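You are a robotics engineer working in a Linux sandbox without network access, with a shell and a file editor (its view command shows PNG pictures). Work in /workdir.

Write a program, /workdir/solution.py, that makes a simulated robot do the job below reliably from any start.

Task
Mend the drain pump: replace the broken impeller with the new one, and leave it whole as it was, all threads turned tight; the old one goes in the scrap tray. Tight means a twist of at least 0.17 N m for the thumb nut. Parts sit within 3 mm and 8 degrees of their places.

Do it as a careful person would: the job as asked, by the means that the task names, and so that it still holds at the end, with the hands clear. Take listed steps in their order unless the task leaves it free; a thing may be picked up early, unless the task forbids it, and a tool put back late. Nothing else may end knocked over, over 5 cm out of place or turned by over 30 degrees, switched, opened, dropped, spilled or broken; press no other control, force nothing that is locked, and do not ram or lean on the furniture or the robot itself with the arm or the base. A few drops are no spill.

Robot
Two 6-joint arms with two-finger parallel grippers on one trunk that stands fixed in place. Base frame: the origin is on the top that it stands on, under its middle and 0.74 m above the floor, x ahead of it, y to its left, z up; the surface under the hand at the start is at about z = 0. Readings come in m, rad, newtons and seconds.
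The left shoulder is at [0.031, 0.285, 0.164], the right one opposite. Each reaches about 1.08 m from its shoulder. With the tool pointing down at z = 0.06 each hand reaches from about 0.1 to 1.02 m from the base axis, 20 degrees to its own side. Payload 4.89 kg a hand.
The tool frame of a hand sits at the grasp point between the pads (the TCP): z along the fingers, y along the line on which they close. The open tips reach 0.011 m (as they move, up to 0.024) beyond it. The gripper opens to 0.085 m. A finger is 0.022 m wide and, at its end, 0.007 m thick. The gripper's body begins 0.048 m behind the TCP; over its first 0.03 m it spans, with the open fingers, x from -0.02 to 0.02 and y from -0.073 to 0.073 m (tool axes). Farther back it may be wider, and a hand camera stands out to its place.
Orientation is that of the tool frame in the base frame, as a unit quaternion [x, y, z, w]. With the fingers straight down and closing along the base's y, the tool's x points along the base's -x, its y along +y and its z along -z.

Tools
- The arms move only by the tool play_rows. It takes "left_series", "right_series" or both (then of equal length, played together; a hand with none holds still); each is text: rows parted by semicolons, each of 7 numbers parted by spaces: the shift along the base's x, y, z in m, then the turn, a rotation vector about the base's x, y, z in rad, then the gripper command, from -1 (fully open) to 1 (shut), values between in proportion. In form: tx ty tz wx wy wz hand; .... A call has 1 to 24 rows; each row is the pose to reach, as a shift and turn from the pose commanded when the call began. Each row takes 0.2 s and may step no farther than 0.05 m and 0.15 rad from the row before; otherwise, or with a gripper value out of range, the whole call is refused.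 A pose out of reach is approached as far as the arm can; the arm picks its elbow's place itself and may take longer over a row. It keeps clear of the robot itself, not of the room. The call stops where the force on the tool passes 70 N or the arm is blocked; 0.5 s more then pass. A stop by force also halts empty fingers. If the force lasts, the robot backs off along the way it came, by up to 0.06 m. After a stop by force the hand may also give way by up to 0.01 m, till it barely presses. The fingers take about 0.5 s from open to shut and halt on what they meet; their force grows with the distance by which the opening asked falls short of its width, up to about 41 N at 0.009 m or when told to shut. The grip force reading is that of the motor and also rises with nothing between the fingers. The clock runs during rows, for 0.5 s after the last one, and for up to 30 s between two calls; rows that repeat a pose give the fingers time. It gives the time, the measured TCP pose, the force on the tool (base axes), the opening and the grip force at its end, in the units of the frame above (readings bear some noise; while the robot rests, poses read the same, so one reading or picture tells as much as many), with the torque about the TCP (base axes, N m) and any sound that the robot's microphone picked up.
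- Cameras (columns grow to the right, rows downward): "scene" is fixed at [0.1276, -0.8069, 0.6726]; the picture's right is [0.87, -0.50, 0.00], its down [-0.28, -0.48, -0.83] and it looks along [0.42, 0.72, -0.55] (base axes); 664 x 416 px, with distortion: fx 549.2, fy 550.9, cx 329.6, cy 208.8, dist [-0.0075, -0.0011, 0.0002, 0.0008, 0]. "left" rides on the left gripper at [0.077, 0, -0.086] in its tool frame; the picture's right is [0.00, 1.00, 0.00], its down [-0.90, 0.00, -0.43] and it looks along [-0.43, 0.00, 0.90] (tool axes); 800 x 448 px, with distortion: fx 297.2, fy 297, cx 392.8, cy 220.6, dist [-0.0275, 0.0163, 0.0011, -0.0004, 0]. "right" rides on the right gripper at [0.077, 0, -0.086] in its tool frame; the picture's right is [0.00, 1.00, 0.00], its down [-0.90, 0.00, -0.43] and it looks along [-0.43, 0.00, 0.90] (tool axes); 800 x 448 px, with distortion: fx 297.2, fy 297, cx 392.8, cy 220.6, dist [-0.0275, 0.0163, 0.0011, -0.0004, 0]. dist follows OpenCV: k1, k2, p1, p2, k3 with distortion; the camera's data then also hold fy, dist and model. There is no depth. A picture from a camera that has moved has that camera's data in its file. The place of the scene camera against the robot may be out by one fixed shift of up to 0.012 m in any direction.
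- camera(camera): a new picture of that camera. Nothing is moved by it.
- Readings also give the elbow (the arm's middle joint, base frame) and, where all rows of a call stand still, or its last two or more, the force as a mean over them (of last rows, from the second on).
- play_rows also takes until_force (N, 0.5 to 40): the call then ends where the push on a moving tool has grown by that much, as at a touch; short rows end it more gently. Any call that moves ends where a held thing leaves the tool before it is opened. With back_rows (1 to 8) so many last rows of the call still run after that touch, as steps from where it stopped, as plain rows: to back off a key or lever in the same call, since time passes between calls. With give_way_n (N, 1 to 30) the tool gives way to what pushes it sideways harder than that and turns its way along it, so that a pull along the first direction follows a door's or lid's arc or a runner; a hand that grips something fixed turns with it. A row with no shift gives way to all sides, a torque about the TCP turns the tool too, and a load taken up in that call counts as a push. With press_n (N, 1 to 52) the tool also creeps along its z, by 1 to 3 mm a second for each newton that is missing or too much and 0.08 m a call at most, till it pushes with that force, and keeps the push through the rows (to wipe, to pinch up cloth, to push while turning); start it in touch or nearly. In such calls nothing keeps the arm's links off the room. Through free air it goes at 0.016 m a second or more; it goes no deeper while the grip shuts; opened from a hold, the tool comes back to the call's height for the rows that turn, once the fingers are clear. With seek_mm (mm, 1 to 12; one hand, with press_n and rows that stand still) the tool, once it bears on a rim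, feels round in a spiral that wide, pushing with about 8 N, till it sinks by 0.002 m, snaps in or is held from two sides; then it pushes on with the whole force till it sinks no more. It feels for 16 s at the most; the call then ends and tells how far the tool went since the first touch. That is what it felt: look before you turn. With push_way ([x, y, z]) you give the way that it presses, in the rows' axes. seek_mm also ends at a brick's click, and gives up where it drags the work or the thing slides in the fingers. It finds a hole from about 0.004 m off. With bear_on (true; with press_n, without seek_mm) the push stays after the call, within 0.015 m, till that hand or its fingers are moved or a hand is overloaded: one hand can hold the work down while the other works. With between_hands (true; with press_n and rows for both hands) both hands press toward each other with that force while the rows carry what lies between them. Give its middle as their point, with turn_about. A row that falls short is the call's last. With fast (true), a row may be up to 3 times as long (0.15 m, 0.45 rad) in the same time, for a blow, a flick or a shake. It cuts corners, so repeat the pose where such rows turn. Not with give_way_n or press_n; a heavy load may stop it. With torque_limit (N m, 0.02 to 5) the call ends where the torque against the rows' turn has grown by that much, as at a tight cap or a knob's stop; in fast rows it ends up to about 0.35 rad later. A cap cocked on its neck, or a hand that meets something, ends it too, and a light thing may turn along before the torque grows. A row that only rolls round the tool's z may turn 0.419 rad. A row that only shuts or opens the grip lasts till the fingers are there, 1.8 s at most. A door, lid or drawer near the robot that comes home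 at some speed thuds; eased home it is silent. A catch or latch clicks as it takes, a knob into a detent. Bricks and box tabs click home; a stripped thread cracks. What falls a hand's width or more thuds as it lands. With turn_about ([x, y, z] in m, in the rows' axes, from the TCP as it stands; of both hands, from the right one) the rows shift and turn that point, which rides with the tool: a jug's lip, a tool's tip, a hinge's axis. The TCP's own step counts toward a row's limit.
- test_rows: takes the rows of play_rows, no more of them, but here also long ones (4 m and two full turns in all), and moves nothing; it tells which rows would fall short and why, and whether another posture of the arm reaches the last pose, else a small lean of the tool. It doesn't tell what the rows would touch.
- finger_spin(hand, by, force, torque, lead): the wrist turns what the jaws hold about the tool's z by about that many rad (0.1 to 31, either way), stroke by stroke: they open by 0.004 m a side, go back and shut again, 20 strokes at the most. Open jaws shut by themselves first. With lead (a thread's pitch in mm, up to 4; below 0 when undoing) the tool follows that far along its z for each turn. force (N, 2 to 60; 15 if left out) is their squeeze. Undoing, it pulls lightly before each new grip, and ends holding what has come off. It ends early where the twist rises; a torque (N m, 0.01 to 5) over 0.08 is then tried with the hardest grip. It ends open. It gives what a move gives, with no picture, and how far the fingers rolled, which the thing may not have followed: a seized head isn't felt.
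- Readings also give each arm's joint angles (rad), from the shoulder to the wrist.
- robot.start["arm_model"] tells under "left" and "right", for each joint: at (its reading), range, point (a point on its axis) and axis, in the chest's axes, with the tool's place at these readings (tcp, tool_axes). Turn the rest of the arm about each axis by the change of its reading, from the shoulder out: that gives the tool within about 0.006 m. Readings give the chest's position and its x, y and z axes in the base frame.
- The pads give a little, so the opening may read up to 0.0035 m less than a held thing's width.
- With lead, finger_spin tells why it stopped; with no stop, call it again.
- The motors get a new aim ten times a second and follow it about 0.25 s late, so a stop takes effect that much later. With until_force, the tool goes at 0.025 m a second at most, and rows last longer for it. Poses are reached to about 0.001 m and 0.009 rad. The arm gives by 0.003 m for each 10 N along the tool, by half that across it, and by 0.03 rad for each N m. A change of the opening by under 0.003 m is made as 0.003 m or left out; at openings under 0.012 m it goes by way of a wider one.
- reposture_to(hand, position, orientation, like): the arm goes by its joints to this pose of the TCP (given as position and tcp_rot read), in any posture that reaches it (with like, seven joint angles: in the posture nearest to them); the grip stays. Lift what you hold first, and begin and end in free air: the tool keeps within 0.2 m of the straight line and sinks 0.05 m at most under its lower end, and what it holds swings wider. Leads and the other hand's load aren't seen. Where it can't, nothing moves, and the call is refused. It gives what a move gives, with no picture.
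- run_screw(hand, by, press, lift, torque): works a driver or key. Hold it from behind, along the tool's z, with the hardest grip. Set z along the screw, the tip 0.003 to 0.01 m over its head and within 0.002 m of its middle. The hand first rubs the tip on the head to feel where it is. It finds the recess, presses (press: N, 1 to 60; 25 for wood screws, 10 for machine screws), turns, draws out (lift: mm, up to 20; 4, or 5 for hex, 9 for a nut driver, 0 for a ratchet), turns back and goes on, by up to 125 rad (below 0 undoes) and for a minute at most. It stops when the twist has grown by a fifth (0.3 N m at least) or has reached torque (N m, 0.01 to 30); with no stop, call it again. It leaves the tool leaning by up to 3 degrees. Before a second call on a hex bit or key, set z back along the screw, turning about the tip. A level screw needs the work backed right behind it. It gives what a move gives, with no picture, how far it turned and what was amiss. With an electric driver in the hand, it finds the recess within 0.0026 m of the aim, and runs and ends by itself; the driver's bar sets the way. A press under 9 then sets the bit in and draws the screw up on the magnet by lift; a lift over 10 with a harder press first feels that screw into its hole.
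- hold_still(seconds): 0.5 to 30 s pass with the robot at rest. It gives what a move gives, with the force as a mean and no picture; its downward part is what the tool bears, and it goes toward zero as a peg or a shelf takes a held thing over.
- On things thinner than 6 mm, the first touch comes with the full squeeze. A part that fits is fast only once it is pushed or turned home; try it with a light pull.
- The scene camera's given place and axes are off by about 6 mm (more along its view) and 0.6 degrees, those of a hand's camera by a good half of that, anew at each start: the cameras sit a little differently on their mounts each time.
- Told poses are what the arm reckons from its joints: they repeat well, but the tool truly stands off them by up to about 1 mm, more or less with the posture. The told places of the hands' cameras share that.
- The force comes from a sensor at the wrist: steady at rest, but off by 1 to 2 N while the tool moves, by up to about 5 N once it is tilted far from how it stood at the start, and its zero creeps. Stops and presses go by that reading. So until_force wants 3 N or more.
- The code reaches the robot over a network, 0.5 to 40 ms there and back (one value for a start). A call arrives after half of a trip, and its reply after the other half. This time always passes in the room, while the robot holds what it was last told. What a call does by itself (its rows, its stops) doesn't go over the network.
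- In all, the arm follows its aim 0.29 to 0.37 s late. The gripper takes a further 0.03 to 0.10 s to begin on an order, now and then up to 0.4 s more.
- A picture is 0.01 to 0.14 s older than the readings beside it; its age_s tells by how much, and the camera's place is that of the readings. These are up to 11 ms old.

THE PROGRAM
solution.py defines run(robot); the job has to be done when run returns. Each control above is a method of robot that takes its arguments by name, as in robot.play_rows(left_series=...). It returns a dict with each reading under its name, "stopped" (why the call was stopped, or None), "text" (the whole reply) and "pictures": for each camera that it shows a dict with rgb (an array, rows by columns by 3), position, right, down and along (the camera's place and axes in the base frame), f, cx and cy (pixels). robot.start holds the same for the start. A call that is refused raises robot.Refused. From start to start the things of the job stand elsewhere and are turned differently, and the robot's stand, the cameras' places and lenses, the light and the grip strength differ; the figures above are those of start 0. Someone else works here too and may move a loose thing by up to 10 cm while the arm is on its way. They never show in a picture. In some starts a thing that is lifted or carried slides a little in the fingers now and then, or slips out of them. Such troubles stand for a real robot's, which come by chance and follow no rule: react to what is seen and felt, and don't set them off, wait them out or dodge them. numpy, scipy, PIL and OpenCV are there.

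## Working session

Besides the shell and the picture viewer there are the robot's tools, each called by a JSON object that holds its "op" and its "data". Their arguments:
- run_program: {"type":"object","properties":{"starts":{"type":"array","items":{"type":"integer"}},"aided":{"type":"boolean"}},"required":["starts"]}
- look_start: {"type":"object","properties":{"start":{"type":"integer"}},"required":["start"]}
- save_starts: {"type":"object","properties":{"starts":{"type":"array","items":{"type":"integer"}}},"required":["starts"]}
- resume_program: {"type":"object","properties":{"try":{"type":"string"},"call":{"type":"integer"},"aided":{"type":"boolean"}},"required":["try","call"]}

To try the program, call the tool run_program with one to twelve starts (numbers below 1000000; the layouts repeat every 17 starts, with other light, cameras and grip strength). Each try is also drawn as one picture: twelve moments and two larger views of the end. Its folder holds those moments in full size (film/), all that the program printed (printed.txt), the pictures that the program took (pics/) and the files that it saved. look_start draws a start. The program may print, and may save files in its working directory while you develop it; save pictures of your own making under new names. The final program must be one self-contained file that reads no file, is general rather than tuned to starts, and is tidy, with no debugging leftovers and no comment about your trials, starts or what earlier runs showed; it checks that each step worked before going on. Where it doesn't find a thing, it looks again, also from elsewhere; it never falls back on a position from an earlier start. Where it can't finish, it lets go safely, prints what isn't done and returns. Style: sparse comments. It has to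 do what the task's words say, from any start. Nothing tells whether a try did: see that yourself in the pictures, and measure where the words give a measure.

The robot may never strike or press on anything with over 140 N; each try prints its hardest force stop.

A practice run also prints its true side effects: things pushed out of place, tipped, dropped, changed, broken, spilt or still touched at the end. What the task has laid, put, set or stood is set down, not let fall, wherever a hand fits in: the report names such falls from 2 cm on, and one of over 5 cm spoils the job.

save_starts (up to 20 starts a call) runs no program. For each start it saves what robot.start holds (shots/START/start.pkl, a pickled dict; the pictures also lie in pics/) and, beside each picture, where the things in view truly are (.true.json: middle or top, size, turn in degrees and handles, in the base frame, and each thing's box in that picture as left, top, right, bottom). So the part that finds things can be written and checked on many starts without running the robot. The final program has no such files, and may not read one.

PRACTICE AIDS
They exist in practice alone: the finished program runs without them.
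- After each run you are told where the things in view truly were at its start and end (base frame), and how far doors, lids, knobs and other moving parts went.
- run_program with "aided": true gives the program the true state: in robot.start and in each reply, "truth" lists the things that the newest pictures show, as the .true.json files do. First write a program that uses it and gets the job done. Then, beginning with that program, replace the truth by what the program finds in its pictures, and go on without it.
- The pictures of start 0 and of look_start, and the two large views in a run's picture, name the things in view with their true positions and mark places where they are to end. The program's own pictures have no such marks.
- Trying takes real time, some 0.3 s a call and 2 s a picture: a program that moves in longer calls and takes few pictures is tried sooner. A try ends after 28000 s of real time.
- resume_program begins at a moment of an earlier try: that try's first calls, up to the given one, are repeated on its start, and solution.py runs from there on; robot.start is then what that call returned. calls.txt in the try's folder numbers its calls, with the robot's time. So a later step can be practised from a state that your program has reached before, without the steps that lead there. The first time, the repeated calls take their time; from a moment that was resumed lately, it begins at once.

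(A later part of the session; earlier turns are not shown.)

```bash
cd /workdir && cat src/d_hand.py src/e_parts.py src/f_bench.py
```

```text
# ---------------------------------------------------------------- moving a hand
# An aim is (x, y, z, lean about x, lean about y, yaw); its yaw may run past half a turn.

DOWN = np.diag([-1.0, 1.0, -1.0])
HIGHER = np.array([0, 0, 1.0, 0, 0, 0])


def tool_pose(aim):
    return Pose(aim[:3], turn_z(aim[5]) @ Rotation.from_rotvec([aim[3], aim[4], 0]).as_matrix() @ DOWN)


def aim_for(tool, near_yaw=0.6):
    turn = tool.R @ DOWN
    quat = Rotation.from_matrix(turn).as_quat()
    yaw = near_yaw + wrap(2 * np.arctan2(quat[2], quat[3]) - near_yaw)
    return np.r_[tool.p, Rotation.from_matrix(turn_z(-yaw) @ turn).as_rotvec()[:2], yaw]


def plumb(position, yaw):
    return np.r_[position, 0, 0, yaw]


def row_count(start, end, step):
    change = end - start
    return max(1, int(np.ceil(max(np.linalg.norm(change[:3]) / step, np.linalg.norm(change[3:]) / 0.135))))


class Hand:
    def __init__(self, robot, side):
        self.robot, self.side, self.reply = robot, side, robot.start
        self.opening = self.gap if self.read("finger_force") < 5 else 0.0
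        self.catch_up()

    def read(self, name):
        return np.array(self.reply[f"{self.side}_{name}"], float)

    @property
    def gap(self):
        return float(self.read("finger_gap"))

    @property
    def upward_force(self):
        return self.read("ft_force")[2]

    @property
    def tool(self):
        return Pose(self.read("position"), Rotation.from_quat(self.read("tcp_rot")).as_matrix())

    @property
    def middle_yaw(self):
        """The yaw at which the wrist is in the middle of its range."""
        return self.read("joint angles")[0] * (1 if self.side == "right" else -1)

    def measured(self):
        wrist = self.read("joint angles")[6] * (1 if self.side == "right" else -1)
        return aim_for(self.tool, self.middle_yaw - wrist)

    def catch_up(self):
        """Count further moves from where the tool really is."""
        self.aim = self.measured()

    def play(self, steps, **options):
        """Play (aim, opening) steps as one call. True if the last aim was reached."""
        start, rows = tool_pose(self.aim), []
        for aim, opening in steps:
            turn = Rotation.from_matrix(tool_pose(aim).R @ start.R.T).as_rotvec()
            if abs(turn[2] - (aim[5] - self.aim[5])) > PI:
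                turn -= 2 * PI * unit(turn)
            row = (*(aim[:3] - start.p), *turn, np.clip(1 - 2 * opening / 0.085, -1, 1))
            rows.append(" ".join(f"{value:.5f}" for value in row))
        self.reply = self.robot.play_rows(**{f"{self.side}_series": ";".join(rows)}, **options)
        self.aim, self.opening = steps[-1]
        error = np.abs(self.measured() - self.aim)
        give = 0.3 * MM * np.linalg.norm(self.read("ft_force"))
        reached = not self.reply["stopped"] and error[:3].max() < 4 * MM + give and error[3:].max() < 0.1
        if not reached or "press_n" in options:
            self.catch_up()
        return reached

    def move(self, *aims, opening=None, step=0.04, **options):
        opening = self.opening if opening is None else opening
        way = []
        for start, end in zip((self.aim, *aims), aims):
            way += list(np.linspace(start, end, row_count(start, end, step) + 1)[1:])
        steps = [(aim, opening) for aim in (*way, way[-1])]
        return all(self.play(steps[k:k + 21], **options) for k in range(0, len(steps), 21))

    def feel(self, aim, force=5.0, step=2 * MM):
        """Move slowly until something is touched. True if nothing was."""
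        return self.move(aim, step=step, until_force=force)

    def press(self, force, rows=6, **options):
        self.play([(self.aim, self.opening)] * rows, press_n=force, **options)

    def set_opening(self, opening):
        self.play([(self.aim, opening)] * 2)

    def rolling(self, angle, rise, opening):
        count = max(1, int(np.ceil(abs(angle) / 0.41)))
        return [(self.aim + np.array([0, 0, rise, 0, 0, angle]) * k / count, opening) for k in range(1, count + 1)]

    def regrip(self, yaw, opening):
        back = self.rolling(yaw - self.aim[5], 0, opening)
        return self.play([(self.aim, opening)] * 2 + back + [back[-1]] * 2 + [(back[-1][0], 0.0)])


# ---------------------------------------------------------------- the parts

class Stuck(Exception):
    """The job cannot go on."""


    """A part was lost or would not go in, and has to be taken anew."""


def persist(action, tries=12):
    for left in reversed(range(tries)):
        try:
            return action()
        except Again as trouble:
            if not left:
                raise Stuck(trouble)
            print(f"Trying again: {trouble}.")


def circle(radius, z, at=(0, 0)):
    angle = np.arange(8) * PI / 4
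    return np.c_[at[0] + radius * np.cos(angle), at[1] + radius * np.sin(angle), np.full(8, z)] * MM


def lies(*tilts):
    """Upright, and tipped by each (tilt, the sides it may tip to)."""
    return [np.eye(3), *(turn_y(tilt) @ turn_z(side) for tilt, sides in tilts for side in sides)]


class Pinch:
    """A way to grip a part, in mm: the level on its axis, its width there, how far the
    fingertips pass that level, the opening to come in with, and the hand's yaws."""

    def __init__(self, level, width, depth, opening, yaws):
        self.level, self.width, self.depth, self.opening = np.array([level, width, depth, opening]) * MM
        self.yaws = yaws

    def tool(self, yaw, pitch=0.0, shift=0.0, depth=None):
        back = finger_reach(self.width) - (depth or self.depth)
        return tool_pose(np.array([0, 0, self.level, 0, pitch, yaw])) @ Pose((shift, 0, -back))


class Part:
    """Sizes are given in mm. colour: limits of red against blue and against green, compared with the mat;
    period: the turn after which it looks the same; lead_in: the height over its seat at which it first meets
    the pump; play: how it can shift and turn on its seat; aside: how far left of the pump it is best laid down."""

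    def __init__(self, name, model, colour, face, period, lies, pinches=(None,), seat=(0, 0, 0), lead_in=0,
                 play=(0, 0, 0), least_support=0.48, aside=250):
        self.name, self.model, self.colour, self.face, self.period = name, model, colour, face, period
        self.lies, self.pinches, self.least_support, self.cloud = lies, pinches, least_support, model.cloud
        self.seat, self.lead_in, self.aside = Pose(np.array(seat) * MM), lead_in * MM, aside * MM
        self.play = np.array([play[0] * MM, play[0] * MM, play[1] * MM, 0, 0, play[2]])
        self.radius = np.hypot(*self.cloud[:, :2].T).max()
        self.cell = 1.5 * MM if self.radius < 0.03 else 2 * MM
        self.pose, self.lost, self.seated, self.over_seat = None, True, False, 0.0
        self.pinch, self.in_hand, self.misses = pinches[0], None, []


GREY = ((-0.35, -0.2), (0.35, 0.25))
BRASS = ((0.5, -0.1), (3.0, 0.6))
BROWN = ((0.35, 0.08), (3.0, 0.7))
RED = ((0.5, 0.55), (4.0, 4.0))
QUARTERS = np.arange(4) * PI / 2


def thumb_nut(side):
    return Part(f"{'left' if side > 0 else 'right'} thumb nut", NUT, BRASS, circle(8, 16), PI / 18,
                lies(*((tilt, [0]) for tilt in (0.4, 0.84, PI / 2, 2.6, PI))),
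                [Pinch(11, 24.8, 7.6, 34, np.arange(12) * PI / 6)],
                (0, side * STUD_Y, 100), 14, (0, 1, 0), aside=side * 35)


def clamp_plate():
    return Part("clamp plate", PLATE, GREY, circle(8, 4, (0, 38)), PI,
                lies((0.2, QUARTERS[:2]), (0.45, QUARTERS[:2]), (0.8, QUARTERS[:2]), (PI, [0])),
                [Pinch(7, 47.9, 4.5, 60, (PI / 2, -PI / 2))], (0, 0, 96), 33, (1, 1, 0.02), aside=160)


def housing():
    return Part("housing", HOUSING, GREY, circle(28, 34), 2 * PI,
                lies((0.3, QUARTERS), (PI / 2, np.arange(6) * PI / 3)),
                [Pinch(52, 32, 10.5, 48, np.roll(np.arange(-5, 11) * PI / 12, -5))],
                (0, 0, 62), 12, (1, 0.3, 0.03), 0.5, aside=-150)


def impeller(name, colour, least_support):
    return Part(name, IMPELLER, colour, circle(4, 26), PI / 2,
                lies((0.4, (0, PI / 4)), (1.2, [PI / 4]), (1.6, [PI / 4]), (2.1, [PI / 4]), (PI, [0])),
                [Pinch(21, 14.8, 4.5, 26, PI / 2 + np.arange(8) * PI / 4), Pinch(7, 42, 5, 54, QUARTERS)],
                (0, 0, 64), 13, (0, 0, 0.2), least_support)


BOARD_HEIGHT = 0.009
BOARD = np.array([[-0.18, -0.39], [0.12, 0.39]])  # from the pump's axis
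TRAY_FLOOR = 4 * MM
LOOK_HEIGHT = 0.2
YAW_RANGE = (-1.6, 2.75)
LEAN_RANGE = np.array([[-0.45, -0.62], [0.45, 0.97]])
ARM_BASES = (((0.06, -0.42), 0.28), ((0.06, 0.42), 0.33))  # and how near the right hand can work to each
FLAT = np.array([3 * MM, 3 * MM, 0, 0, 0, 0.05])
LOOSE = np.array([3 * MM, 3 * MM, 3 * MM, 0.2, 0.2, 0.1])
MOUNT_ERROR = np.repeat([4 * MM, 0.007], 3)

HELPER_OPENING = 0.06
PITCH = 1 * MM
THREAD = 6.1 * MM
STROKE = 2.62  # half the wrist's swing
TIGHT = 0.25


def within_reach(place):
    for base, near in ARM_BASES:
        place = base + unit(place - base) * max(near, np.linalg.norm(place - base))
    return place


def overreach(aim):
    wrist = tool_pose(aim)((0, 0, -0.22))[:2]
    return np.linalg.norm(within_reach(wrist) - wrist)


def wrist_allows(aim):
    return YAW_RANGE[0] <= aim[5] <= YAW_RANGE[1] and (np.clip(aim[3:5], *LEAN_RANGE) == aim[3:5]).all()


# ---------------------------------------------------------------- finding things

class Bench:
    """The hands and what is known about the things on the board."""

    def __init__(self, robot):
        self.robot = robot
        self.hand, self.helper = Hand(robot, "right"), Hand(robot, "left")
        self.nuts, self.plate, self.housing = [thumb_nut(side) for side in SIDES], clamp_plate(), housing()
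        self.old, self.new = impeller("broken impeller", BROWN, 0.35), impeller("new impeller", GREY, 0.48)
        self.tray = Part("scrap tray", TRAY, RED, circle(28, 4), PI, lies(), least_support=0.35)
        self.cover = [self.housing, self.plate, *self.nuts]
        self.parts = [*self.cover, self.old, self.new, self.tray]
        self.mount, self.mat_tint, self.pump, self.held = Pose(), np.zeros(2), None, None

    @property
    def level(self):
        return BOARD_HEIGHT if self.pump is None else self.pump.p[2]

    def look(self):
        picture = self.robot.camera(camera="right")["pictures"]["right"]
        return View(picture, self.hand.tool, self.hand.gap, self.mount)

    def standing(self, but=None):
        return [p for p in self.parts if not p.lost and p is not but and p is not self.held]

    def hand_blockers(self):
        held = [(self.held.model, self.hand.tool @ self.held.in_hand)] if self.held else []
        return [(hand_model(self.helper.gap), self.helper.tool), *held]

    def blockers(self, but):
        others = [(p.model, p.pose) for p in self.standing(but) if p is not self.tray]
        return [(MOTOR, self.pump), *others, *self.hand_blockers()]

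    def obstacles(self, but):
        return np.concatenate([self.pump(MOTOR.cloud), *(p.pose(p.cloud) for p in self.standing(but))])

    def in_tray(self, position):
        return not self.tray.lost and (np.abs(self.tray.pose.inverse()(position)[:2]) < (0.052, 0.042)).all()

    def floor(self, position):
        offset = self.pump.inverse()(position)[:2]
        on_board = (np.clip(offset, *BOARD) == offset).all()
        return self.level + TRAY_FLOOR * self.in_tray(position) - BOARD_HEIGHT * (not on_board)

    def over_floor(self, part, pose):
        return pose(part.cloud)[:, 2].min() - (self.level if part is self.tray else self.floor(pose.p))

    def put_on_seat(self, part, over=0.0):
        seat = self.pump @ part.seat.raised(over)
        if part.model is IMPELLER and part.pose is not None:
            seat.R = turn_z(part.pose.yaw)
        part.pose, part.lost, part.seated, part.over_seat = seat, False, True, over

    def go(self, *aims, **options):
        reached = self.hand.move(*aims, **options)
        self.check_grip()
        if not reached:
            raise Again("the hand did not get there")

    def travel(self, aim, height=LOOK_HEIGHT):
        """Rise, cross over and stop above the aim."""
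        here, there = self.hand.aim.copy(), aim.copy()
        there[2] = self.level + height
        here[2] = max(here[2], there[2])
        for stop in (here, np.r_[there[:2], here[2], there[3:]], there):
            if np.abs(stop - self.hand.aim).max() > 1.5 * MM:
                self.go(stop)

    def look_down_on(self, position, yaw, height=LOOK_HEIGHT):
        place = np.clip(position[:2], (0.24, -0.5), (self.pump.p[0] + 0.09, 0.3))
        self.travel(plumb((*within_reach(place), 0), yaw), height)

    def grips(self, part):
        return abs(self.hand.gap - part.pinch.width) < 3 * MM

    def check_grip(self):
        part = self.held
        if part and self.hand.gap < part.pinch.width - 4 * MM:
            part.pose, part.lost, part.seated = self.hand.tool @ part.in_hand, True, False
            self.held = None
            raise Again(f"the {part.name} slipped from the fingers")

    # ------------------------------------------------------------ the pump

    def whole_pump(self):
        return Group((MOTOR, Pose()), *((p.model, p.seat.raised(p.over_seat)) for p in self.cover if p.seated))

    def match_pump(self, view, centre, span):
        whole, blockers = self.whole_pump(), self.hand_blockers()
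        centre, span = np.r_[centre[:2], self.level], np.r_[span, 0]
        poses = [fit([view], whole, pose, FLAT, blockers) for pose in matches(
            [view], whole, 2 * PI, lies(), centre - span, centre + span, blockers, cell=2.5 * MM)]
        return max(((support([view], whole, pose, blockers), pose) for pose in poses), key=lambda pair: pair[0])

    def find_pump(self):
        for x, y in ((0.36, -0.05), (0.36, -0.3), (0.36, 0.2), (0.3, -0.15), (0.45, -0.15)):
            self.travel(plumb((x, y, 0), 0), 0.3)
            view = self.look()
            borne, pose = self.match_pump(view, (x, y), (0.18, 0.35))
            if borne > 0.4:
                self.pump = pose
                for part in self.parts:
                    if part.seated:
                        self.put_on_seat(part, part.over_seat)
                mat = pose(np.mgrid[-0.16:0.1:12j, -0.36:0.36:25j, 0:0:1j].reshape(3, -1).T)
                self.mat_tint = view.tint(mat[view.shows(mat, self.hand_blockers())])
                return view
        raise Stuck("the pump was not found")

    def fit_mount(self, views):
        """Fit the camera's mount and the whole pump to views from all sides. True if they all agree."""
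        whole, blockers = self.whole_pump(), self.hand_blockers()
        points, freedom = whole.cloud[::40], FLAT + 2 * MM * HIGHER
        seen = [view.project(self.match_pump(view, self.pump.p, (0.02, 0.02))[1](points)) for view in views]

        def state(numbers):
            return self.mount.nudged(numbers[:6] * MOUNT_ERROR), self.pump.nudged(numbers[6:] * freedom)

        def misfit(numbers):
            mount, pump = state(numbers)
            return np.concatenate([numbers, *((view.project(pump(points), view.told @ mount) - pixels).ravel()
                                              for view, pixels in zip(views, seen))])

        def arrange(numbers):
            mount, pump = state(numbers)
            return [view.told @ mount for view in views], [(whole, pump)]

        rough = least_squares(misfit, np.zeros(12), loss="cauchy", f_scale=2).x
        self.mount, self.pump = state(adjust(views, arrange, rough, blockers, (4, 3, 3, 2, 2, 1.5, 1.5)))
        for view in views:
            view.camera = view.told @ self.mount
        return min(support([view], whole, self.pump, blockers) for view in views) > 0.35

    def calibrate(self):
        """Learn how the camera really sits on the hand. Gives a view of the whole board."""
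        self.mount = Pose()
        views = [self.find_pump()]
        x, y, z = self.pump.p
        for aim in (plumb((x, y, z + 0.19), -PI / 2), (x + 0.03, y, z + 0.2, 0, 0.45, 0),
                    (x - 0.04, y, z + 0.175, 0, -0.5, 0), *(plumb((x, y, z + 0.19), yaw) for yaw in QUARTERS[:3])):
            self.go(np.array(aim))
            views.append(self.look())
        if not self.fit_mount(views):
            raise Again("the pump does not look as expected")
        for part in self.cover:
            self.put_on_seat(part)
        return views[0]

    def measure_pump(self, views):
        """Fit the pump with all that sits on it. True if the pictures bear it out."""
        seated, blockers = [p for p in self.standing() if p.seated], self.hand_blockers()
        for part in seated:
            self.put_on_seat(part, part.over_seat)
        offsets = [self.pump.inverse() @ p.pose for p in seated]
        freedom = np.array([FLAT, *(p.play for p in seated)])
        free = freedom > 0

        def arrange(numbers):
            changes = freedom.copy()
            changes[free] *= numbers
            pump = self.pump.nudged(changes[0])
            return [view.camera for view in views], [(MOTOR, pump), *(
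                (part.model, pump @ offset.nudged(change)) for part, offset, change in zip(seated, offsets, changes[1:]))]

        bodies = arrange(adjust(views, arrange, np.zeros(free.sum()), blockers, (5, 3, 2, 2, 1.5)))[1]
        pump = bodies[0][1]
        if support(views, Group(*((model, pump.inverse() @ pose) for model, pose in bodies)), pump, blockers) < 0.45:
            return False
        self.pump = pump
        for part, (_, pose) in zip(seated, bodies[1:]):
            part.pose = pose
        return True

    def sits(self, views, part):
        return support(views, part.model, part.pose, self.blockers(part)) > part.least_support - 0.1

    # ------------------------------------------------------------ loose things

    def could_be(self, views, part, pose):
        """Whether the thing there has the part's colour, which a glint may hide in some views, and is not its twin."""
        tints = [view.tint(pose(part.face)) - self.mat_tint for view in views]
        twins = [p.pose.p for p in self.standing(part) if p.model is part.model]
        return (any((tint > part.colour[0]).all() and (tint < part.colour[1]).all() for tint in tints)
                and all(np.linalg.norm(pose.p - twin) > 0.012 for twin in twins))

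    def floor_matches(self, views, part, lies, centre, span, count):
        centre, span = np.r_[centre[:2], self.level], np.r_[span, 0]
        poses = matches(views, part.model, part.period, lies, centre - span, centre + span, self.blockers(part), count,
                        part.cell)
        return [pose.raised(-self.over_floor(part, pose)) for pose in poses]

    def spot(self, view, part, centre=None, span=(0.12, 0.12)):
        """Look for a loose part at its last place, or upright somewhere around. True if it is there."""
        blockers = self.blockers(part)
        poses = self.floor_matches([view], part, lies(), part.pose.p if centre is None else centre, span, 6)
        poses = [fit([view], part.model, pose, FLAT, blockers) for pose in poses]
        poses = [pose for pose in poses if self.could_be([view], part, pose)]
        if not part.lost:
            poses.append(fit([view], part.model, part.pose, FLAT, blockers))
        supports = [support([view], part.model, pose, blockers) for pose in poses]
        if max(supports, default=0) < part.least_support:
            return False
        part.pose, part.lost = poses[np.argmax(supports)], False
        return True

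    def sighted(self, part):
        """Take a picture and measure the part in it; without it there, it counts as lost."""
        view = self.look()
        if not (self.measure_pump([view]) if part.seated else self.spot(view, part)):
            part.lost, part.seated = True, False
        return not part.lost

    def note_moves(self, view):
        """Follow the loose things that should be in this picture."""
        for part in self.standing():
            blockers = self.blockers(part)
            if (not part.seated and view.shows(part.pose(part.face), blockers).all()
                    and support([view], part.model, part.pose, blockers) < part.least_support):
                self.spot(view, part)

    def views_around(self, centre):
        views = []
        for yaw in (-PI / 2, 0, PI / 2, 2.7):
            self.look_down_on(centre - 0.06 * turn_z(yaw)[:, 0], yaw, 0.22)
            views.append(self.look())
        return views

    def hunt(self, views, part, centre):
        """Find a part however it lies, on the floor or on the pump. True if it is there."""
        blockers, scored = self.blockers(part), []
        starts = [(pose, FLAT) for pose in self.floor_matches(views, part, part.lies, centre, (0.15, 0.15), 3)]
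        if part is not self.tray and np.abs(centre - self.pump.p)[:2].max() < 0.2:
            corners = self.pump.p + [(-0.075, -0.085, 0.003), (0.06, 0.085, 0.13)]
            starts += [(pose, FLAT + 3 * MM * HIGHER) for pose in
                       matches(views, part.model, part.period, part.lies, *corners, blockers, 3, part.cell)[:8]]
        for (start, plain), tilting in product(starts, (False, True)):
            pose = fit(views, part.model, start, LOOSE if tilting else plain, blockers)
            if self.over_floor(part, pose) > -2.5 * MM and self.could_be(views, part, pose):
                misses = sum(np.linalg.norm(pose.p - place) < 5 * MM for place, _ in part.misses)
                scored.append((support(views, part.model, pose, blockers) - 0.05 * tilting - 0.03 * misses, pose))
        best, pose = max(scored, key=lambda pair: pair[0], default=(0, None))
        if best < part.least_support - 0.05:
            return False
        part.pose, part.lost = pose, False
        offset = (self.pump @ part.seat).inverse() @ pose
        if (part is not self.tray and pose.tilt < 0.05 and np.hypot(*offset.p[:2]) < 2.5 * MM
                and -3 * MM < offset.p[2] < 8 * MM and abs(wrap(offset.yaw, part.period)) < 0.1 + PI * (part.model is IMPELLER)):
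            self.put_on_seat(part, max(offset.p[2], 0))
        return True

    def search(self, part):
        """Look for a lost part around its last place, then all over the board."""
        places = [self.pump((-0.05, y, 0)) for y in (0, -0.2, 0.2, -0.35, 0.35)]
        for centre in [part.pose.p] * (part.pose is not None) + places:
            views = self.views_around(centre)
            if np.abs(centre - self.pump.p)[:2].max() < 0.12 and not self.measure_pump(views):
                self.find_pump()
            if self.hunt(views, part, centre):
                return
        raise Stuck(f"the {part.name} was not found")
```

```bash
cd /workdir && cat src/g_handling.py src/h_job.py
```

```text
# ---------------------------------------------------------------- picking up and putting down

class Handling(Bench):
    def surroundings(self, but):
        """The obstacles, and points before and behind the board where the trunk and the leaflet stand."""
        fence = np.mgrid[-0.26:0.17:2j, -0.4:0.4:0.02, 0.1:0.4:0.05].reshape(3, -1).T
        return np.concatenate([self.obstacles(but), self.pump(fence)])

    @staticmethod
    def crowding(aim, opening, points, own=np.zeros((0, 3))):
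        distances = distances_from_hand(tool_pose(aim), opening, np.concatenate([points, own]))
        return (3 * np.maximum(1 - distances / (2 * MM), 0).sum() + 0.1 * np.exp(-distances[:len(points)] / 0.005).sum()
                + 100 * max(overreach(aim) - 0.02, 0) + 0.05 * abs(aim[5] - 0.1))

    def possible_grips(self, part):
        """Each as (cost, pinch, aim). Best is a full grip along the part's axis, then one that can set it upright."""
        floor = self.floor(part.pose.p)
        for rank, pinch in enumerate(part.pinches):
            for yaw, pitch in product(pinch.yaws, np.arange(-18, 18) * PI / 18):
                if not wrist_allows(aim_for(part.pose @ pinch.tool(yaw, pitch))):
                    continue
                cost = 2 * rank + 0.05 * abs(yaw) + 3 * abs(pitch) + 6 * abs(pitch - np.clip(pitch, *LEAN_RANGE[:, 1]))
                for shift, depth in product((0, 4.5 * MM, -4.5 * MM, 9 * MM, -9 * MM), (pinch.depth, 3 * MM)):
                    tool = part.pose @ pinch.tool(yaw, pitch, shift, depth)
                    if tool(hand_model(pinch.width).cloud)[:, 2].min() > floor - 0.5 * MM:
                        yield cost + 200 * abs(shift) + (depth < pinch.depth), pinch, aim_for(tool)

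    def plan_grip(self, part):
        if part.seated:
            part.pinch = part.pinches[0]
            return aim_for(Pose(part.pose.p, self.pump.R) @ part.pinch.tool(part.pinch.yaws[0]))
        points, own = self.surroundings(part), part.pose(part.cloud)
        best, least = None, np.inf
        for cost, pinch, aim in sorted(self.possible_grips(part), key=lambda grip: grip[0]):
            if cost >= least:
                break
            cost += self.crowding(aim, pinch.opening, points, own)
            cost += 4 * sum(np.exp(-np.sum(((aim - missed) / np.repeat([0.01, 0.3], 3)) ** 2)) for _, missed in part.misses)
            if cost < least:
                part.pinch, best, least = pinch, aim, cost
        if best is None:
            raise Stuck(f"the {part.name} lies so that it cannot be gripped")
        return best

    def grasp(self, part):
        """Shut the fingers on the part, where it is seen to be just before."""
        hand = self.hand
        for _ in range(10):
            if part.lost:
                self.search(part)
            self.look_down_on(part.pose.p, self.plan_grip(part)[5])
            if not self.sighted(part):
                continue
            aim, before = self.plan_grip(part), part.pose
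            tool, opening = tool_pose(aim), part.pinch.opening
            back = np.r_[-tool.R[:, 2], 0, 0, 0]
            clear = finger_reach(opening) - tool.inverse()(before(part.cloud))[:, 2].min()
            self.travel(aim + (clear + 0.012) * back)
            self.go(aim + (clear + 0.012) * back, opening=opening)
            if not self.sighted(part):
                continue
            shift, turn = part.pose.p - before.p, wrap(Pose(R=part.pose.R @ before.R.T).yaw, part.period)
            if np.linalg.norm(shift) > 8 * MM or abs(turn) > 0.2 or abs(part.pose.tilt - before.tilt) > 0.1:
                continue
            aim[:3], aim[5] = part.pose.p + turn_z(turn) @ (aim[:3] - before.p), aim[5] + turn
            hand.catch_up()
            hand.move(aim + (clear + 0.004) * back)
            if hand.feel(aim, 6, 4 * MM) or (hand.aim - aim) @ back < 1.5 * MM:
                hand.set_opening(0)
                if self.grips(part):
                    return
                hand.set_opening(opening)
            hand.move(aim + (clear + 0.012) * back, step=0.01)
            part.misses.append((part.pose.p, aim))
            part.lost, part.seated = True, False
        raise Stuck(f"the {part.name} could not be gripped")

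    def hold(self, part):
        """Note how the part, still at rest, lies in the shut fingers."""
        view = self.look()
        pose = fit([view], part.model, part.pose, FLAT, self.blockers(part))
        part.in_hand, self.held = view.tool.inverse() @ pose, part

    def lift(self, part):
        """Draw the part clear of what it rests on. False if it is held fast."""
        way = 4 * MM + part.lead_in * (self.over_floor(part, part.pose) > 5 * MM)
        free = self.hand.feel(self.hand.aim + way * HIGHER, 6.5, 3 * MM)
        self.check_grip()
        part.seated = part.seated and not free
        return free

    def let_go(self):
        part, self.held = self.held, None
        part.pose = self.hand.tool @ part.in_hand
        self.hand.set_opening(part.pinch.opening)
        self.hand.move(self.hand.aim + 0.03 * HIGHER, step=0.02)

    def follow_slide(self, view):
        """Measure the held part anew if it has slid in the fingers."""
        part, axes = self.held, view.tool.R
        before = view.tool @ part.in_hand
        sunk = fit([view], part.model, before, np.array([0, 0.5 * MM, 1.5 * MM, 0, 0, 0]), axes=axes)
        freedom = np.array([2 * MM, 0.3 * MM, 2 * MM, 0.003, 0.05, 0.03])
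        slid = [fit([view], part.model, before.nudged(np.array([x * MM, 0, z * MM, 0, tilt, 0]), axes), freedom, axes=axes)
                for x, z, tilt in ((0, 0, 0), (0, 4, 0), (0, 8, 0), (3, 2, 0), (-3, 2, 0), (0, 2, 0.15), (0, 2, -0.15))]
        choices = [(before, 0), (sunk, 0.05), *((pose, 0.14) for pose in slid)]
        pose = max(choices, key=lambda choice: support([view], part.model, choice[0]) - choice[1])[0]
        part.in_hand = view.tool.inverse() @ pose

    def carry(self, aim):
        """Bring the load over the aim, no higher than it takes to clear what stands on the way."""
        part, tops = self.held, np.full((200, 400), self.level + 0.028)

        def cells(points):
            return tuple((points[:, :2] / (5 * MM) + (0, 200)).astype(int).T)

        points = self.obstacles(part)
        np.maximum.at(tops, cells(points), points[:, 2])
        tops = ndimage.maximum_filter(tops, 7) + 0.01
        bulk = np.concatenate([hand_model(part.pinch.width).cloud, part.in_hand(part.cloud)])
        start, end = self.hand.aim * (1 - HIGHER), aim * (1 - HIGHER)
        way = np.linspace(start, end, row_count(start, end, 0.02) + 1)
        needed = [(tops[cells(points)] - points[:, 2]).max() for points in (tool_pose(stop)(bulk) for stop in way)]
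        needed = ndimage.maximum_filter1d(needed, 3)
        way[:, 2] = np.minimum(np.maximum.accumulate(needed), np.maximum.accumulate(needed[::-1])[::-1])
        if abs(way[0, 2] - self.hand.aim[2]) > 1.5 * MM:
            self.go(way[0], step=0.025)
        self.go(*way[1:], step=0.025)

    def aim_to_put(self, part, target):
        """The handiest aim that brings the held part to the target, or to a pose that looks the same."""
        aims = [aim_for(Pose(target.p, turn_z(turn) @ target.R) @ part.in_hand.inverse())
                for turn in np.arange(0, 2 * PI - 0.01, part.period)]
        return min(aims, key=lambda aim: abs(aim[5] - 0.2))

    def resting(self, part, position, lean, yaw):
        """The aim at which the held part is over the position and it, or else a fingertip, meets the floor."""
        aim = np.r_[0, 0, 0, lean, yaw]
        tool = tool_pose(aim)
        load = tool @ part.in_hand
        lowest = min(load(part.cloud)[:, 2].min(), tool(hand_model(part.pinch.width).cloud)[:, 2].min() + MM)
        aim[:3] = *(position - load.p)[:2], self.floor(position) - lowest
        return aim

    def free_place(self, part, shunned):
        """An aim that stands the held part as upright as can be on the near half of the board, with room around it."""
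        up = DOWN @ part.in_hand.R[:, 2]
        lean = np.clip((np.arcsin(up[1]), -np.arctan2(up[0], up[2])), *LEAN_RANGE)
        yaws = [self.aim_to_put(part, self.pump)[5]] if np.abs(lean).max() < 0.2 else (PI / 2, -PI / 2)
        points = self.surroundings(part)
        others = cKDTree(np.concatenate([self.obstacles(part), *shunned])[:, :2])
        places = []
        for x, y, yaw in product((-0.13, -0.11, -0.09, -0.07), np.arange(-0.335, 0.34, 0.015), yaws):
            aim = self.resting(part, self.pump((x, y, 0)), lean, yaw)
            cloud = (tool_pose(aim) @ part.in_hand)(part.cloud)
            foot = self.pump.inverse()(cloud[cloud[:, 2] < cloud[:, 2].min() + 3 * MM])[:, :2]
            if (foot > BOARD[0] + 0.012).all() and (foot < BOARD[1] - 0.012).all():
                cramped = 0.036 - min(others.query(cloud[:, :2])[0].min(), 0.036)
                places.append((200 * (cramped + overreach(aim)) + 10 * np.hypot(x + 0.12, y - part.aside), aim))
        places.sort(key=lambda place: place[0])
        return min(places[:40], key=lambda place: place[0] + self.crowding(place[1], part.pinch.opening, points))[1]

    def set_down(self, part, aim):
        """Lower the held part to the aim and let go. False if something was in the way."""
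        hand = self.hand
        self.go(np.r_[aim[:2], min(hand.aim[2], aim[2] + 0.04), aim[3:]], step=0.02)
        if hand.feel(aim + 0.008 * HIGHER, step=4 * MM):
            hand.feel(aim - 0.006 * HIGHER)
        self.check_grip()
        if hand.aim[2] > aim[2] + 4 * MM:
            self.follow_slide(self.look())
            if hand.aim[2] > self.resting(part, (hand.tool @ part.in_hand).p, aim[3:5], aim[5])[2] + 4 * MM:
                return False
        self.let_go()
        part.misses, part.lost = [], part.pose.tilt > 0.15
        if not part.lost:
            part.pose = upright(*part.pose.p[:2], self.floor(part.pose.p), part.pose.yaw)
        return True

    def park(self, part):
        shunned = []
        aim = self.free_place(part, shunned)
        for _ in range(8):
            self.carry(aim)
            view = self.look()
            self.note_moves(view)
            self.follow_slide(view)
            before, aim = aim, self.free_place(part, shunned)
            if np.abs((aim - before) * (1 - HIGHER) / np.repeat([8 * MM, 0.2], 3)).max() < 1:
                if self.set_down(part, aim):
                    return
                shunned.append((tool_pose(aim) @ part.in_hand)(part.cloud))
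                aim = self.free_place(part, shunned)
        raise Stuck(f"there is no free place for the {part.name}")

    def lay_aside(self, part):
        self.park(part)
        if part.lost:
            raise Again(f"the {part.name} does not stand upright yet")

    def scrap(self, part):
        for _ in range(6):
            if self.tray.lost:
                self.search(self.tray)
            points = self.surroundings(part)
            aim = min((self.resting(part, self.tray.pose.p, (0, 0), yaw) for yaw in np.arange(-3, 6) * PI / 6),
                      key=lambda aim: self.crowding(aim, part.pinch.opening, points))
            self.carry(aim)
            view, before = self.look(), self.tray.pose.p
            self.follow_slide(view)
            if not self.spot(view, self.tray):
                self.tray.lost = True
            elif (np.linalg.norm(self.tray.pose.p - before) < 0.012
                  and self.set_down(part, self.resting(part, self.tray.pose.p, (0, 0), aim[5]))):
                self.travel(self.hand.aim)
                if not self.sighted(self.tray):
                    self.search(self.tray)
                if not self.in_tray(part.pose.p):
                    raise Again("the broken impeller is not in the tray")
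                return
        raise Stuck("the broken impeller could not be laid in the tray")

    # ------------------------------------------------------------ seating a part

    def seat_aim(self, part, over):
        seat = self.pump @ part.seat.raised(over)
        if part is self.plate:
            seat.p[:2] += 0.4 * (self.housing.pose.p - seat.p)[:2]
        return self.aim_to_put(part, seat)

    def insert(self, part, over=0.0):
        """Lower the held part to this height over its seat, and keep hold of it."""
        hand, clear = self.hand, part.lead_in - over + 4 * MM
        for _ in range(3):
            if part.in_hand.tilt < PI - 0.08:
                break
            self.carry(self.seat_aim(part, over))
            view = self.look()
            self.follow_slide(view)
            if not self.measure_pump([view]):
                self.find_pump()
                continue
            if part.in_hand.tilt < PI - 0.08:
                break
            aim = self.seat_aim(part, over)
            hand.catch_up()
            self.go(np.r_[aim[:2], hand.aim[2], aim[3:]], aim + clear * HIGHER, step=0.015)
            for _ in range(3):
                hand.feel(np.r_[hand.aim[:2], aim[2] - 5 * MM, hand.aim[3:]])
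                self.check_grip()
                if hand.aim[2] < aim[2] + 2.5 * MM:
                    return
                hand.press(10, seek_mm=3)
                hand.press(1)
                self.check_grip()
            hand.feel(hand.aim + clear * HIGHER, 12, 3 * MM)
        self.park(part)
        raise Again(f"the {part.name} needs a better grip")

    def leave_seated(self, part, over=0.0):
        self.let_go()
        self.put_on_seat(part, over)
        self.travel(self.hand.aim)
        views = [self.look()]
        if not (self.measure_pump(views) and self.sits(views, part)):
            part.lost, part.seated = True, False
            self.search(part)
            if not part.seated or part.over_seat > over + 2.5 * MM:
                raise Again(f"the {part.name} does not sit on the pump")

    def is_fast(self, part):
        """Try the gripped part with a light pull."""
        fast = not self.hand.feel(self.hand.aim + 5 * MM * HIGHER, 3.5, 1 * MM)
        return fast and self.grips(part)


# ---------------------------------------------------------------- the job

class Job(Handling):
    def take(self, part):
        if part is self.old and part.seated:
            self.clear_helpers_way()
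        self.grasp(part)
        if part is self.old and part.seated:
            self.pull_impeller(part)
        elif part in self.nuts and part.seated:
            self.unscrew(part)
        else:
            self.hold(part)
            if not self.lift(part):
                part.misses.append((part.pose.p, self.hand.aim))
                self.let_go()
                raise Again(f"the {part.name} would not lift")

    def bring(self, part, deliver):
        def attempt():
            if self.held is not part:
                self.take(part)
            deliver(part)

        persist(attempt)

    def fit_part(self, part):
        self.insert(part)
        self.leave_seated(part)

    # ------------------------------------------------------------ the impellers

    def helper_aims(self):
        """The left hand's way in from the side, to where its fingertips bear on the motor's rim."""
        turn = np.array([0, -1.0, self.pump.yaw - PI / 2])
        axes = tool_pose(np.r_[0, 0, 0, turn]).R
        touch = self.pump((0, 0.0195, 0.0675)) - axes @ (0.011, 0, finger_reach(HELPER_OPENING))
        way = (self.pump((0, 0.2, 0.18)), touch - 0.06 * axes[:, 2] + 0.015 * UP, touch + 0.012 * UP, touch)
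        return [plumb(self.pump((0, 0.34, 0.26)), turn[2]), *(np.r_[position, turn] for position in way)]

    def clear_helpers_way(self):
        for _ in range(4):
            self.look_down_on(self.pump((-0.02, 0.06, 0)), 0)
            view = self.look()
            self.old.pose = max((Pose(self.old.pose.p, turn_z(yaw)) for yaw in np.arange(0, PI / 2, 0.05)),
                                key=lambda pose: support([view], IMPELLER, pose))
            if not self.measure_pump([view]):
                self.find_pump()
                continue
            self.note_moves(view)
            tool = tool_pose(self.helper_aims()[-1])
            in_the_way = [p for p in self.standing(self.tray) if not p.seated
                          and distances_from_hand(tool, HELPER_OPENING, p.pose(p.cloud)).min() < 4 * MM]
            if not in_the_way:
                return
            self.bring(in_the_way[0], self.lay_aside)
        raise Stuck("there is no room to hold the motor down")

    def pull_against_helper(self, touch):
        """Pull in steps, while the left hand bears on the motor hard enough to keep it from tipping."""
        hand, helper = self.hand, self.helper
        zero, helper_zero, start = hand.upward_force, helper.upward_force, hand.tool.p[2]
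        if helper.feel(touch - 0.01 * HIGHER, step=3 * MM) or abs(helper.aim[2] - touch[2]) > 6 * MM:
            return False
        while hand.tool.p[2] < start + 8 * MM:
            wanted = np.clip(1.4 * (zero - hand.upward_force) + 5, 15, 45)
            while (missing := wanted + helper_zero - helper.upward_force) > 0 and helper.aim[2] > touch[2] - 0.022:
                if not helper.move(helper.aim - np.clip(0.3 * missing, 1, 3) * MM * HIGHER):
                    return False
            if missing > 0.35 * wanted or not hand.move(hand.aim + 2 * MM * HIGHER):
                return False
        return hand.move(np.r_[hand.aim[:2], start + 0.025, hand.aim[3:]], step=4 * MM)

    def pull_impeller(self, part):
        helper = self.helper
        *way, touch = self.helper_aims()
        way_back, start = [helper.aim], self.hand.aim
        self.hold(part)
        for aim, step in zip(way, (0.04, 0.04, 0.03, 0.01)):
            if not helper.move(aim, opening=HELPER_OPENING, step=step):
                break
            way_back.append(aim)
        pulled = len(way_back) > len(way) and self.pull_against_helper(touch)
        if not pulled and self.grips(part):
            self.hand.move(start, step=4 * MM)
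        for aim in way_back[::-1]:
            if not any(helper.move(aim) for _ in range(3)):
                raise Stuck("the left hand cannot withdraw")
        self.check_grip()
        if not pulled:
            self.let_go()
            raise Again("the broken impeller did not come off")
        part.seated = False

    def fit_impeller(self, part):
        hand = self.hand
        self.insert(part)
        for force in (30, 42, 52):
            hand.press(force, rows=12)
            hand.press(1)
            start = hand.aim
            if self.is_fast(part):
                self.leave_seated(part)
                return
            self.check_grip()
            hand.feel(start - 2 * MM * HIGHER)
        self.park(part)
        raise Again("the new impeller did not snap onto the shaft")

    # ------------------------------------------------------------ the thumb nuts

    def screw(self, nut, angle):
        """Turn the gripped nut, stroke by stroke; above zero drives it down."""
        hand, way = self.hand, -np.sign(angle)
        left = abs(angle)
        while left > 1e-3:
            room = STROKE - way * (hand.aim[5] - hand.middle_yaw)
            if room < min(left, 0.5):
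                hand.regrip(hand.middle_yaw - way * STROKE, nut.pinch.opening)
                room = 2 * STROKE
            turn = min(left, room)
            rise = way * turn / (2 * PI) * PITCH
            if not self.grips(nut) or not hand.play(hand.rolling(way * turn, rise, 0.0)):
                hand.set_opening(nut.pinch.opening)
                raise Again(f"the {nut.name} could not be turned")
            nut.over_seat, left = nut.over_seat + rise, left - turn

    def grip_afresh(self, nut, aim):
        self.hand.set_opening(nut.pinch.opening)
        self.hand.move(aim)
        self.hand.set_opening(0)

    def unscrew(self, nut):
        self.screw(nut, -2 * PI * (max(THREAD - nut.over_seat, 0) / PITCH + 0.6))
        for _ in range(4):
            self.put_on_seat(nut, THREAD)
            self.hand.regrip(0.0, nut.pinch.opening)
            self.hold(nut)
            start = self.hand.aim
            if self.lift(nut):
                return
            self.held = None
            self.grip_afresh(nut, start - 1.5 * MM * HIGHER)
            self.screw(nut, -2 * PI * 1.6)
        self.hand.set_opening(nut.pinch.opening)
        raise Stuck(f"the {nut.name} does not come off")

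    def grasp_on_stud(self, nut):
        """Grip the nut with the wrist wound back for a full stroke."""
        self.grasp(nut)
        if not nut.seated:
            self.hand.set_opening(nut.pinch.opening)
            raise Again(f"the {nut.name} is not on its stud")
        self.hand.regrip(self.hand.middle_yaw + STROKE, nut.pinch.opening)

    def fit_nut(self, nut):
        """Screw the nut on until it is just short of the plate; tightened alone it would cock the plate."""
        hand = self.hand
        self.insert(nut, THREAD)
        self.leave_seated(nut, THREAD)
        for _ in range(3):
            self.put_on_seat(nut, THREAD)
            self.grasp_on_stud(nut)
            hand.move(hand.aim - 0.5 * MM * HIGHER)
            self.screw(nut, 2 * STROKE)
            start = hand.aim
            if self.is_fast(nut):
                self.grip_afresh(nut, start)
                self.screw(nut, 2 * PI * (nut.over_seat - 0.3 * MM) / PITCH)
                hand.set_opening(nut.pinch.opening)
                return
            if self.grips(nut):
                hand.feel(start)
            hand.set_opening(nut.pinch.opening)
        self.put_on_seat(nut, THREAD)
        raise Again(f"the {nut.name} did not take the thread")

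    def tighten(self, nut, torque):
        """Turn in small steps until the twist is reached. Gives the angle that this took."""
        hand = self.hand
        self.put_on_seat(nut)
        self.grasp_on_stud(nut)
        zero, step, turned = hand.read("moment")[2], 0.1, 0.0
        while turned < 16:
            self.screw(nut, step)
            turned += step
            twist = hand.read("moment")[2] - zero
            if twist >= torque:
                hand.set_opening(nut.pinch.opening)
                self.put_on_seat(nut)
                return turned
            step = np.clip((torque - twist) / 0.6, 0.06, 0.3)
        hand.set_opening(nut.pinch.opening)
        raise Again(f"the {nut.name} did not get tight")

    def tighten_both(self):
        self.tighten(self.nuts[1], 0.4 * TIGHT)
        for k in range(8):
            if self.tighten(self.nuts[k % 2], TIGHT * (0.7 if k == 0 else 1)) < 0.35 and k > 1:
                return
        raise Stuck("the nuts do not stay tight")

    # ------------------------------------------------------------ from start to end

    def survey(self):
        for hand in (self.helper, self.hand):
            hand.move(np.r_[hand.aim[:2], max(hand.aim[2], 0.39), hand.aim[3:]])
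        self.helper.move(plumb((0.4, 0.5, 0.35), 0))
        for part in self.cover:
            part.seated = True
        view = self.calibrate()
        for part in (self.tray, self.new):
            if not self.spot(view, part, self.pump((-0.03, 0, 0)), (0.17, 0.42)):
                self.search(part)

    def open_pump(self):
        self.bring(self.plate, self.lay_aside)
        self.bring(self.housing, self.lay_aside)
        self.put_on_seat(self.old)

    def inspect(self):
        views = []
        for yaw in (PI / 2, 0):
            self.look_down_on(self.pump.p, self.pump.yaw + yaw)
            views.append(self.look())
        if not self.measure_pump(views) or not all(self.sits(views, part) for part in self.cover):
            raise Again("the pump does not look whole")

    def steps(self):
        return [("find the pump, the tray and the new impeller", lambda: persist(self.survey, 3)),
                ("take off the thumb nuts", lambda: [self.bring(nut, self.lay_aside) for nut in self.nuts]),
                ("take off the plate and the housing", self.open_pump),
                ("put the broken impeller in the tray", lambda: self.bring(self.old, self.scrap)),
                ("press on the new impeller", lambda: self.bring(self.new, self.fit_impeller)),
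                ("put back the housing", lambda: self.bring(self.housing, self.fit_part)),
                ("put back the plate", lambda: self.bring(self.plate, self.fit_part)),
                ("screw on the thumb nuts", lambda: [self.bring(nut, self.fit_nut) for nut in self.nuts]),
                ("tighten the thumb nuts", lambda: persist(self.tighten_both, 3)),
                ("check the whole pump", lambda: persist(self.inspect, 2))]

    def withdraw(self):
        """Put down whatever is held and take the hand up, clear of the pump."""
        hand = self.hand
        try:
            if self.held:
                self.park(self.held)
        except (Stuck, Again):
            if self.held:
                for position in ((*hand.aim[:2], 0.22), self.pump((-0.11, 0, 0.21))):
                    hand.move(np.r_[position, hand.aim[3:]])
                hand.feel(hand.aim * (1 - HIGHER), step=4 * MM)
                self.let_go()
        if hand.opening == 0:
            hand.set_opening(hand.gap + 0.01)
        hand.move(np.r_[hand.aim[:2], 0.32, hand.aim[3:]])


def run(robot):
    job = Job(robot)
    steps = job.steps()
    try:
        while steps:
            steps[0][1]()
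            steps.pop(0)
        print("The pump is mended.")
    except (Stuck, Again, robot.Refused) as trouble:
        print(f"Stopped: {trouble}. Not done: {'; '.join(name for name, _ in steps)}.")
    job.withdraw()
```

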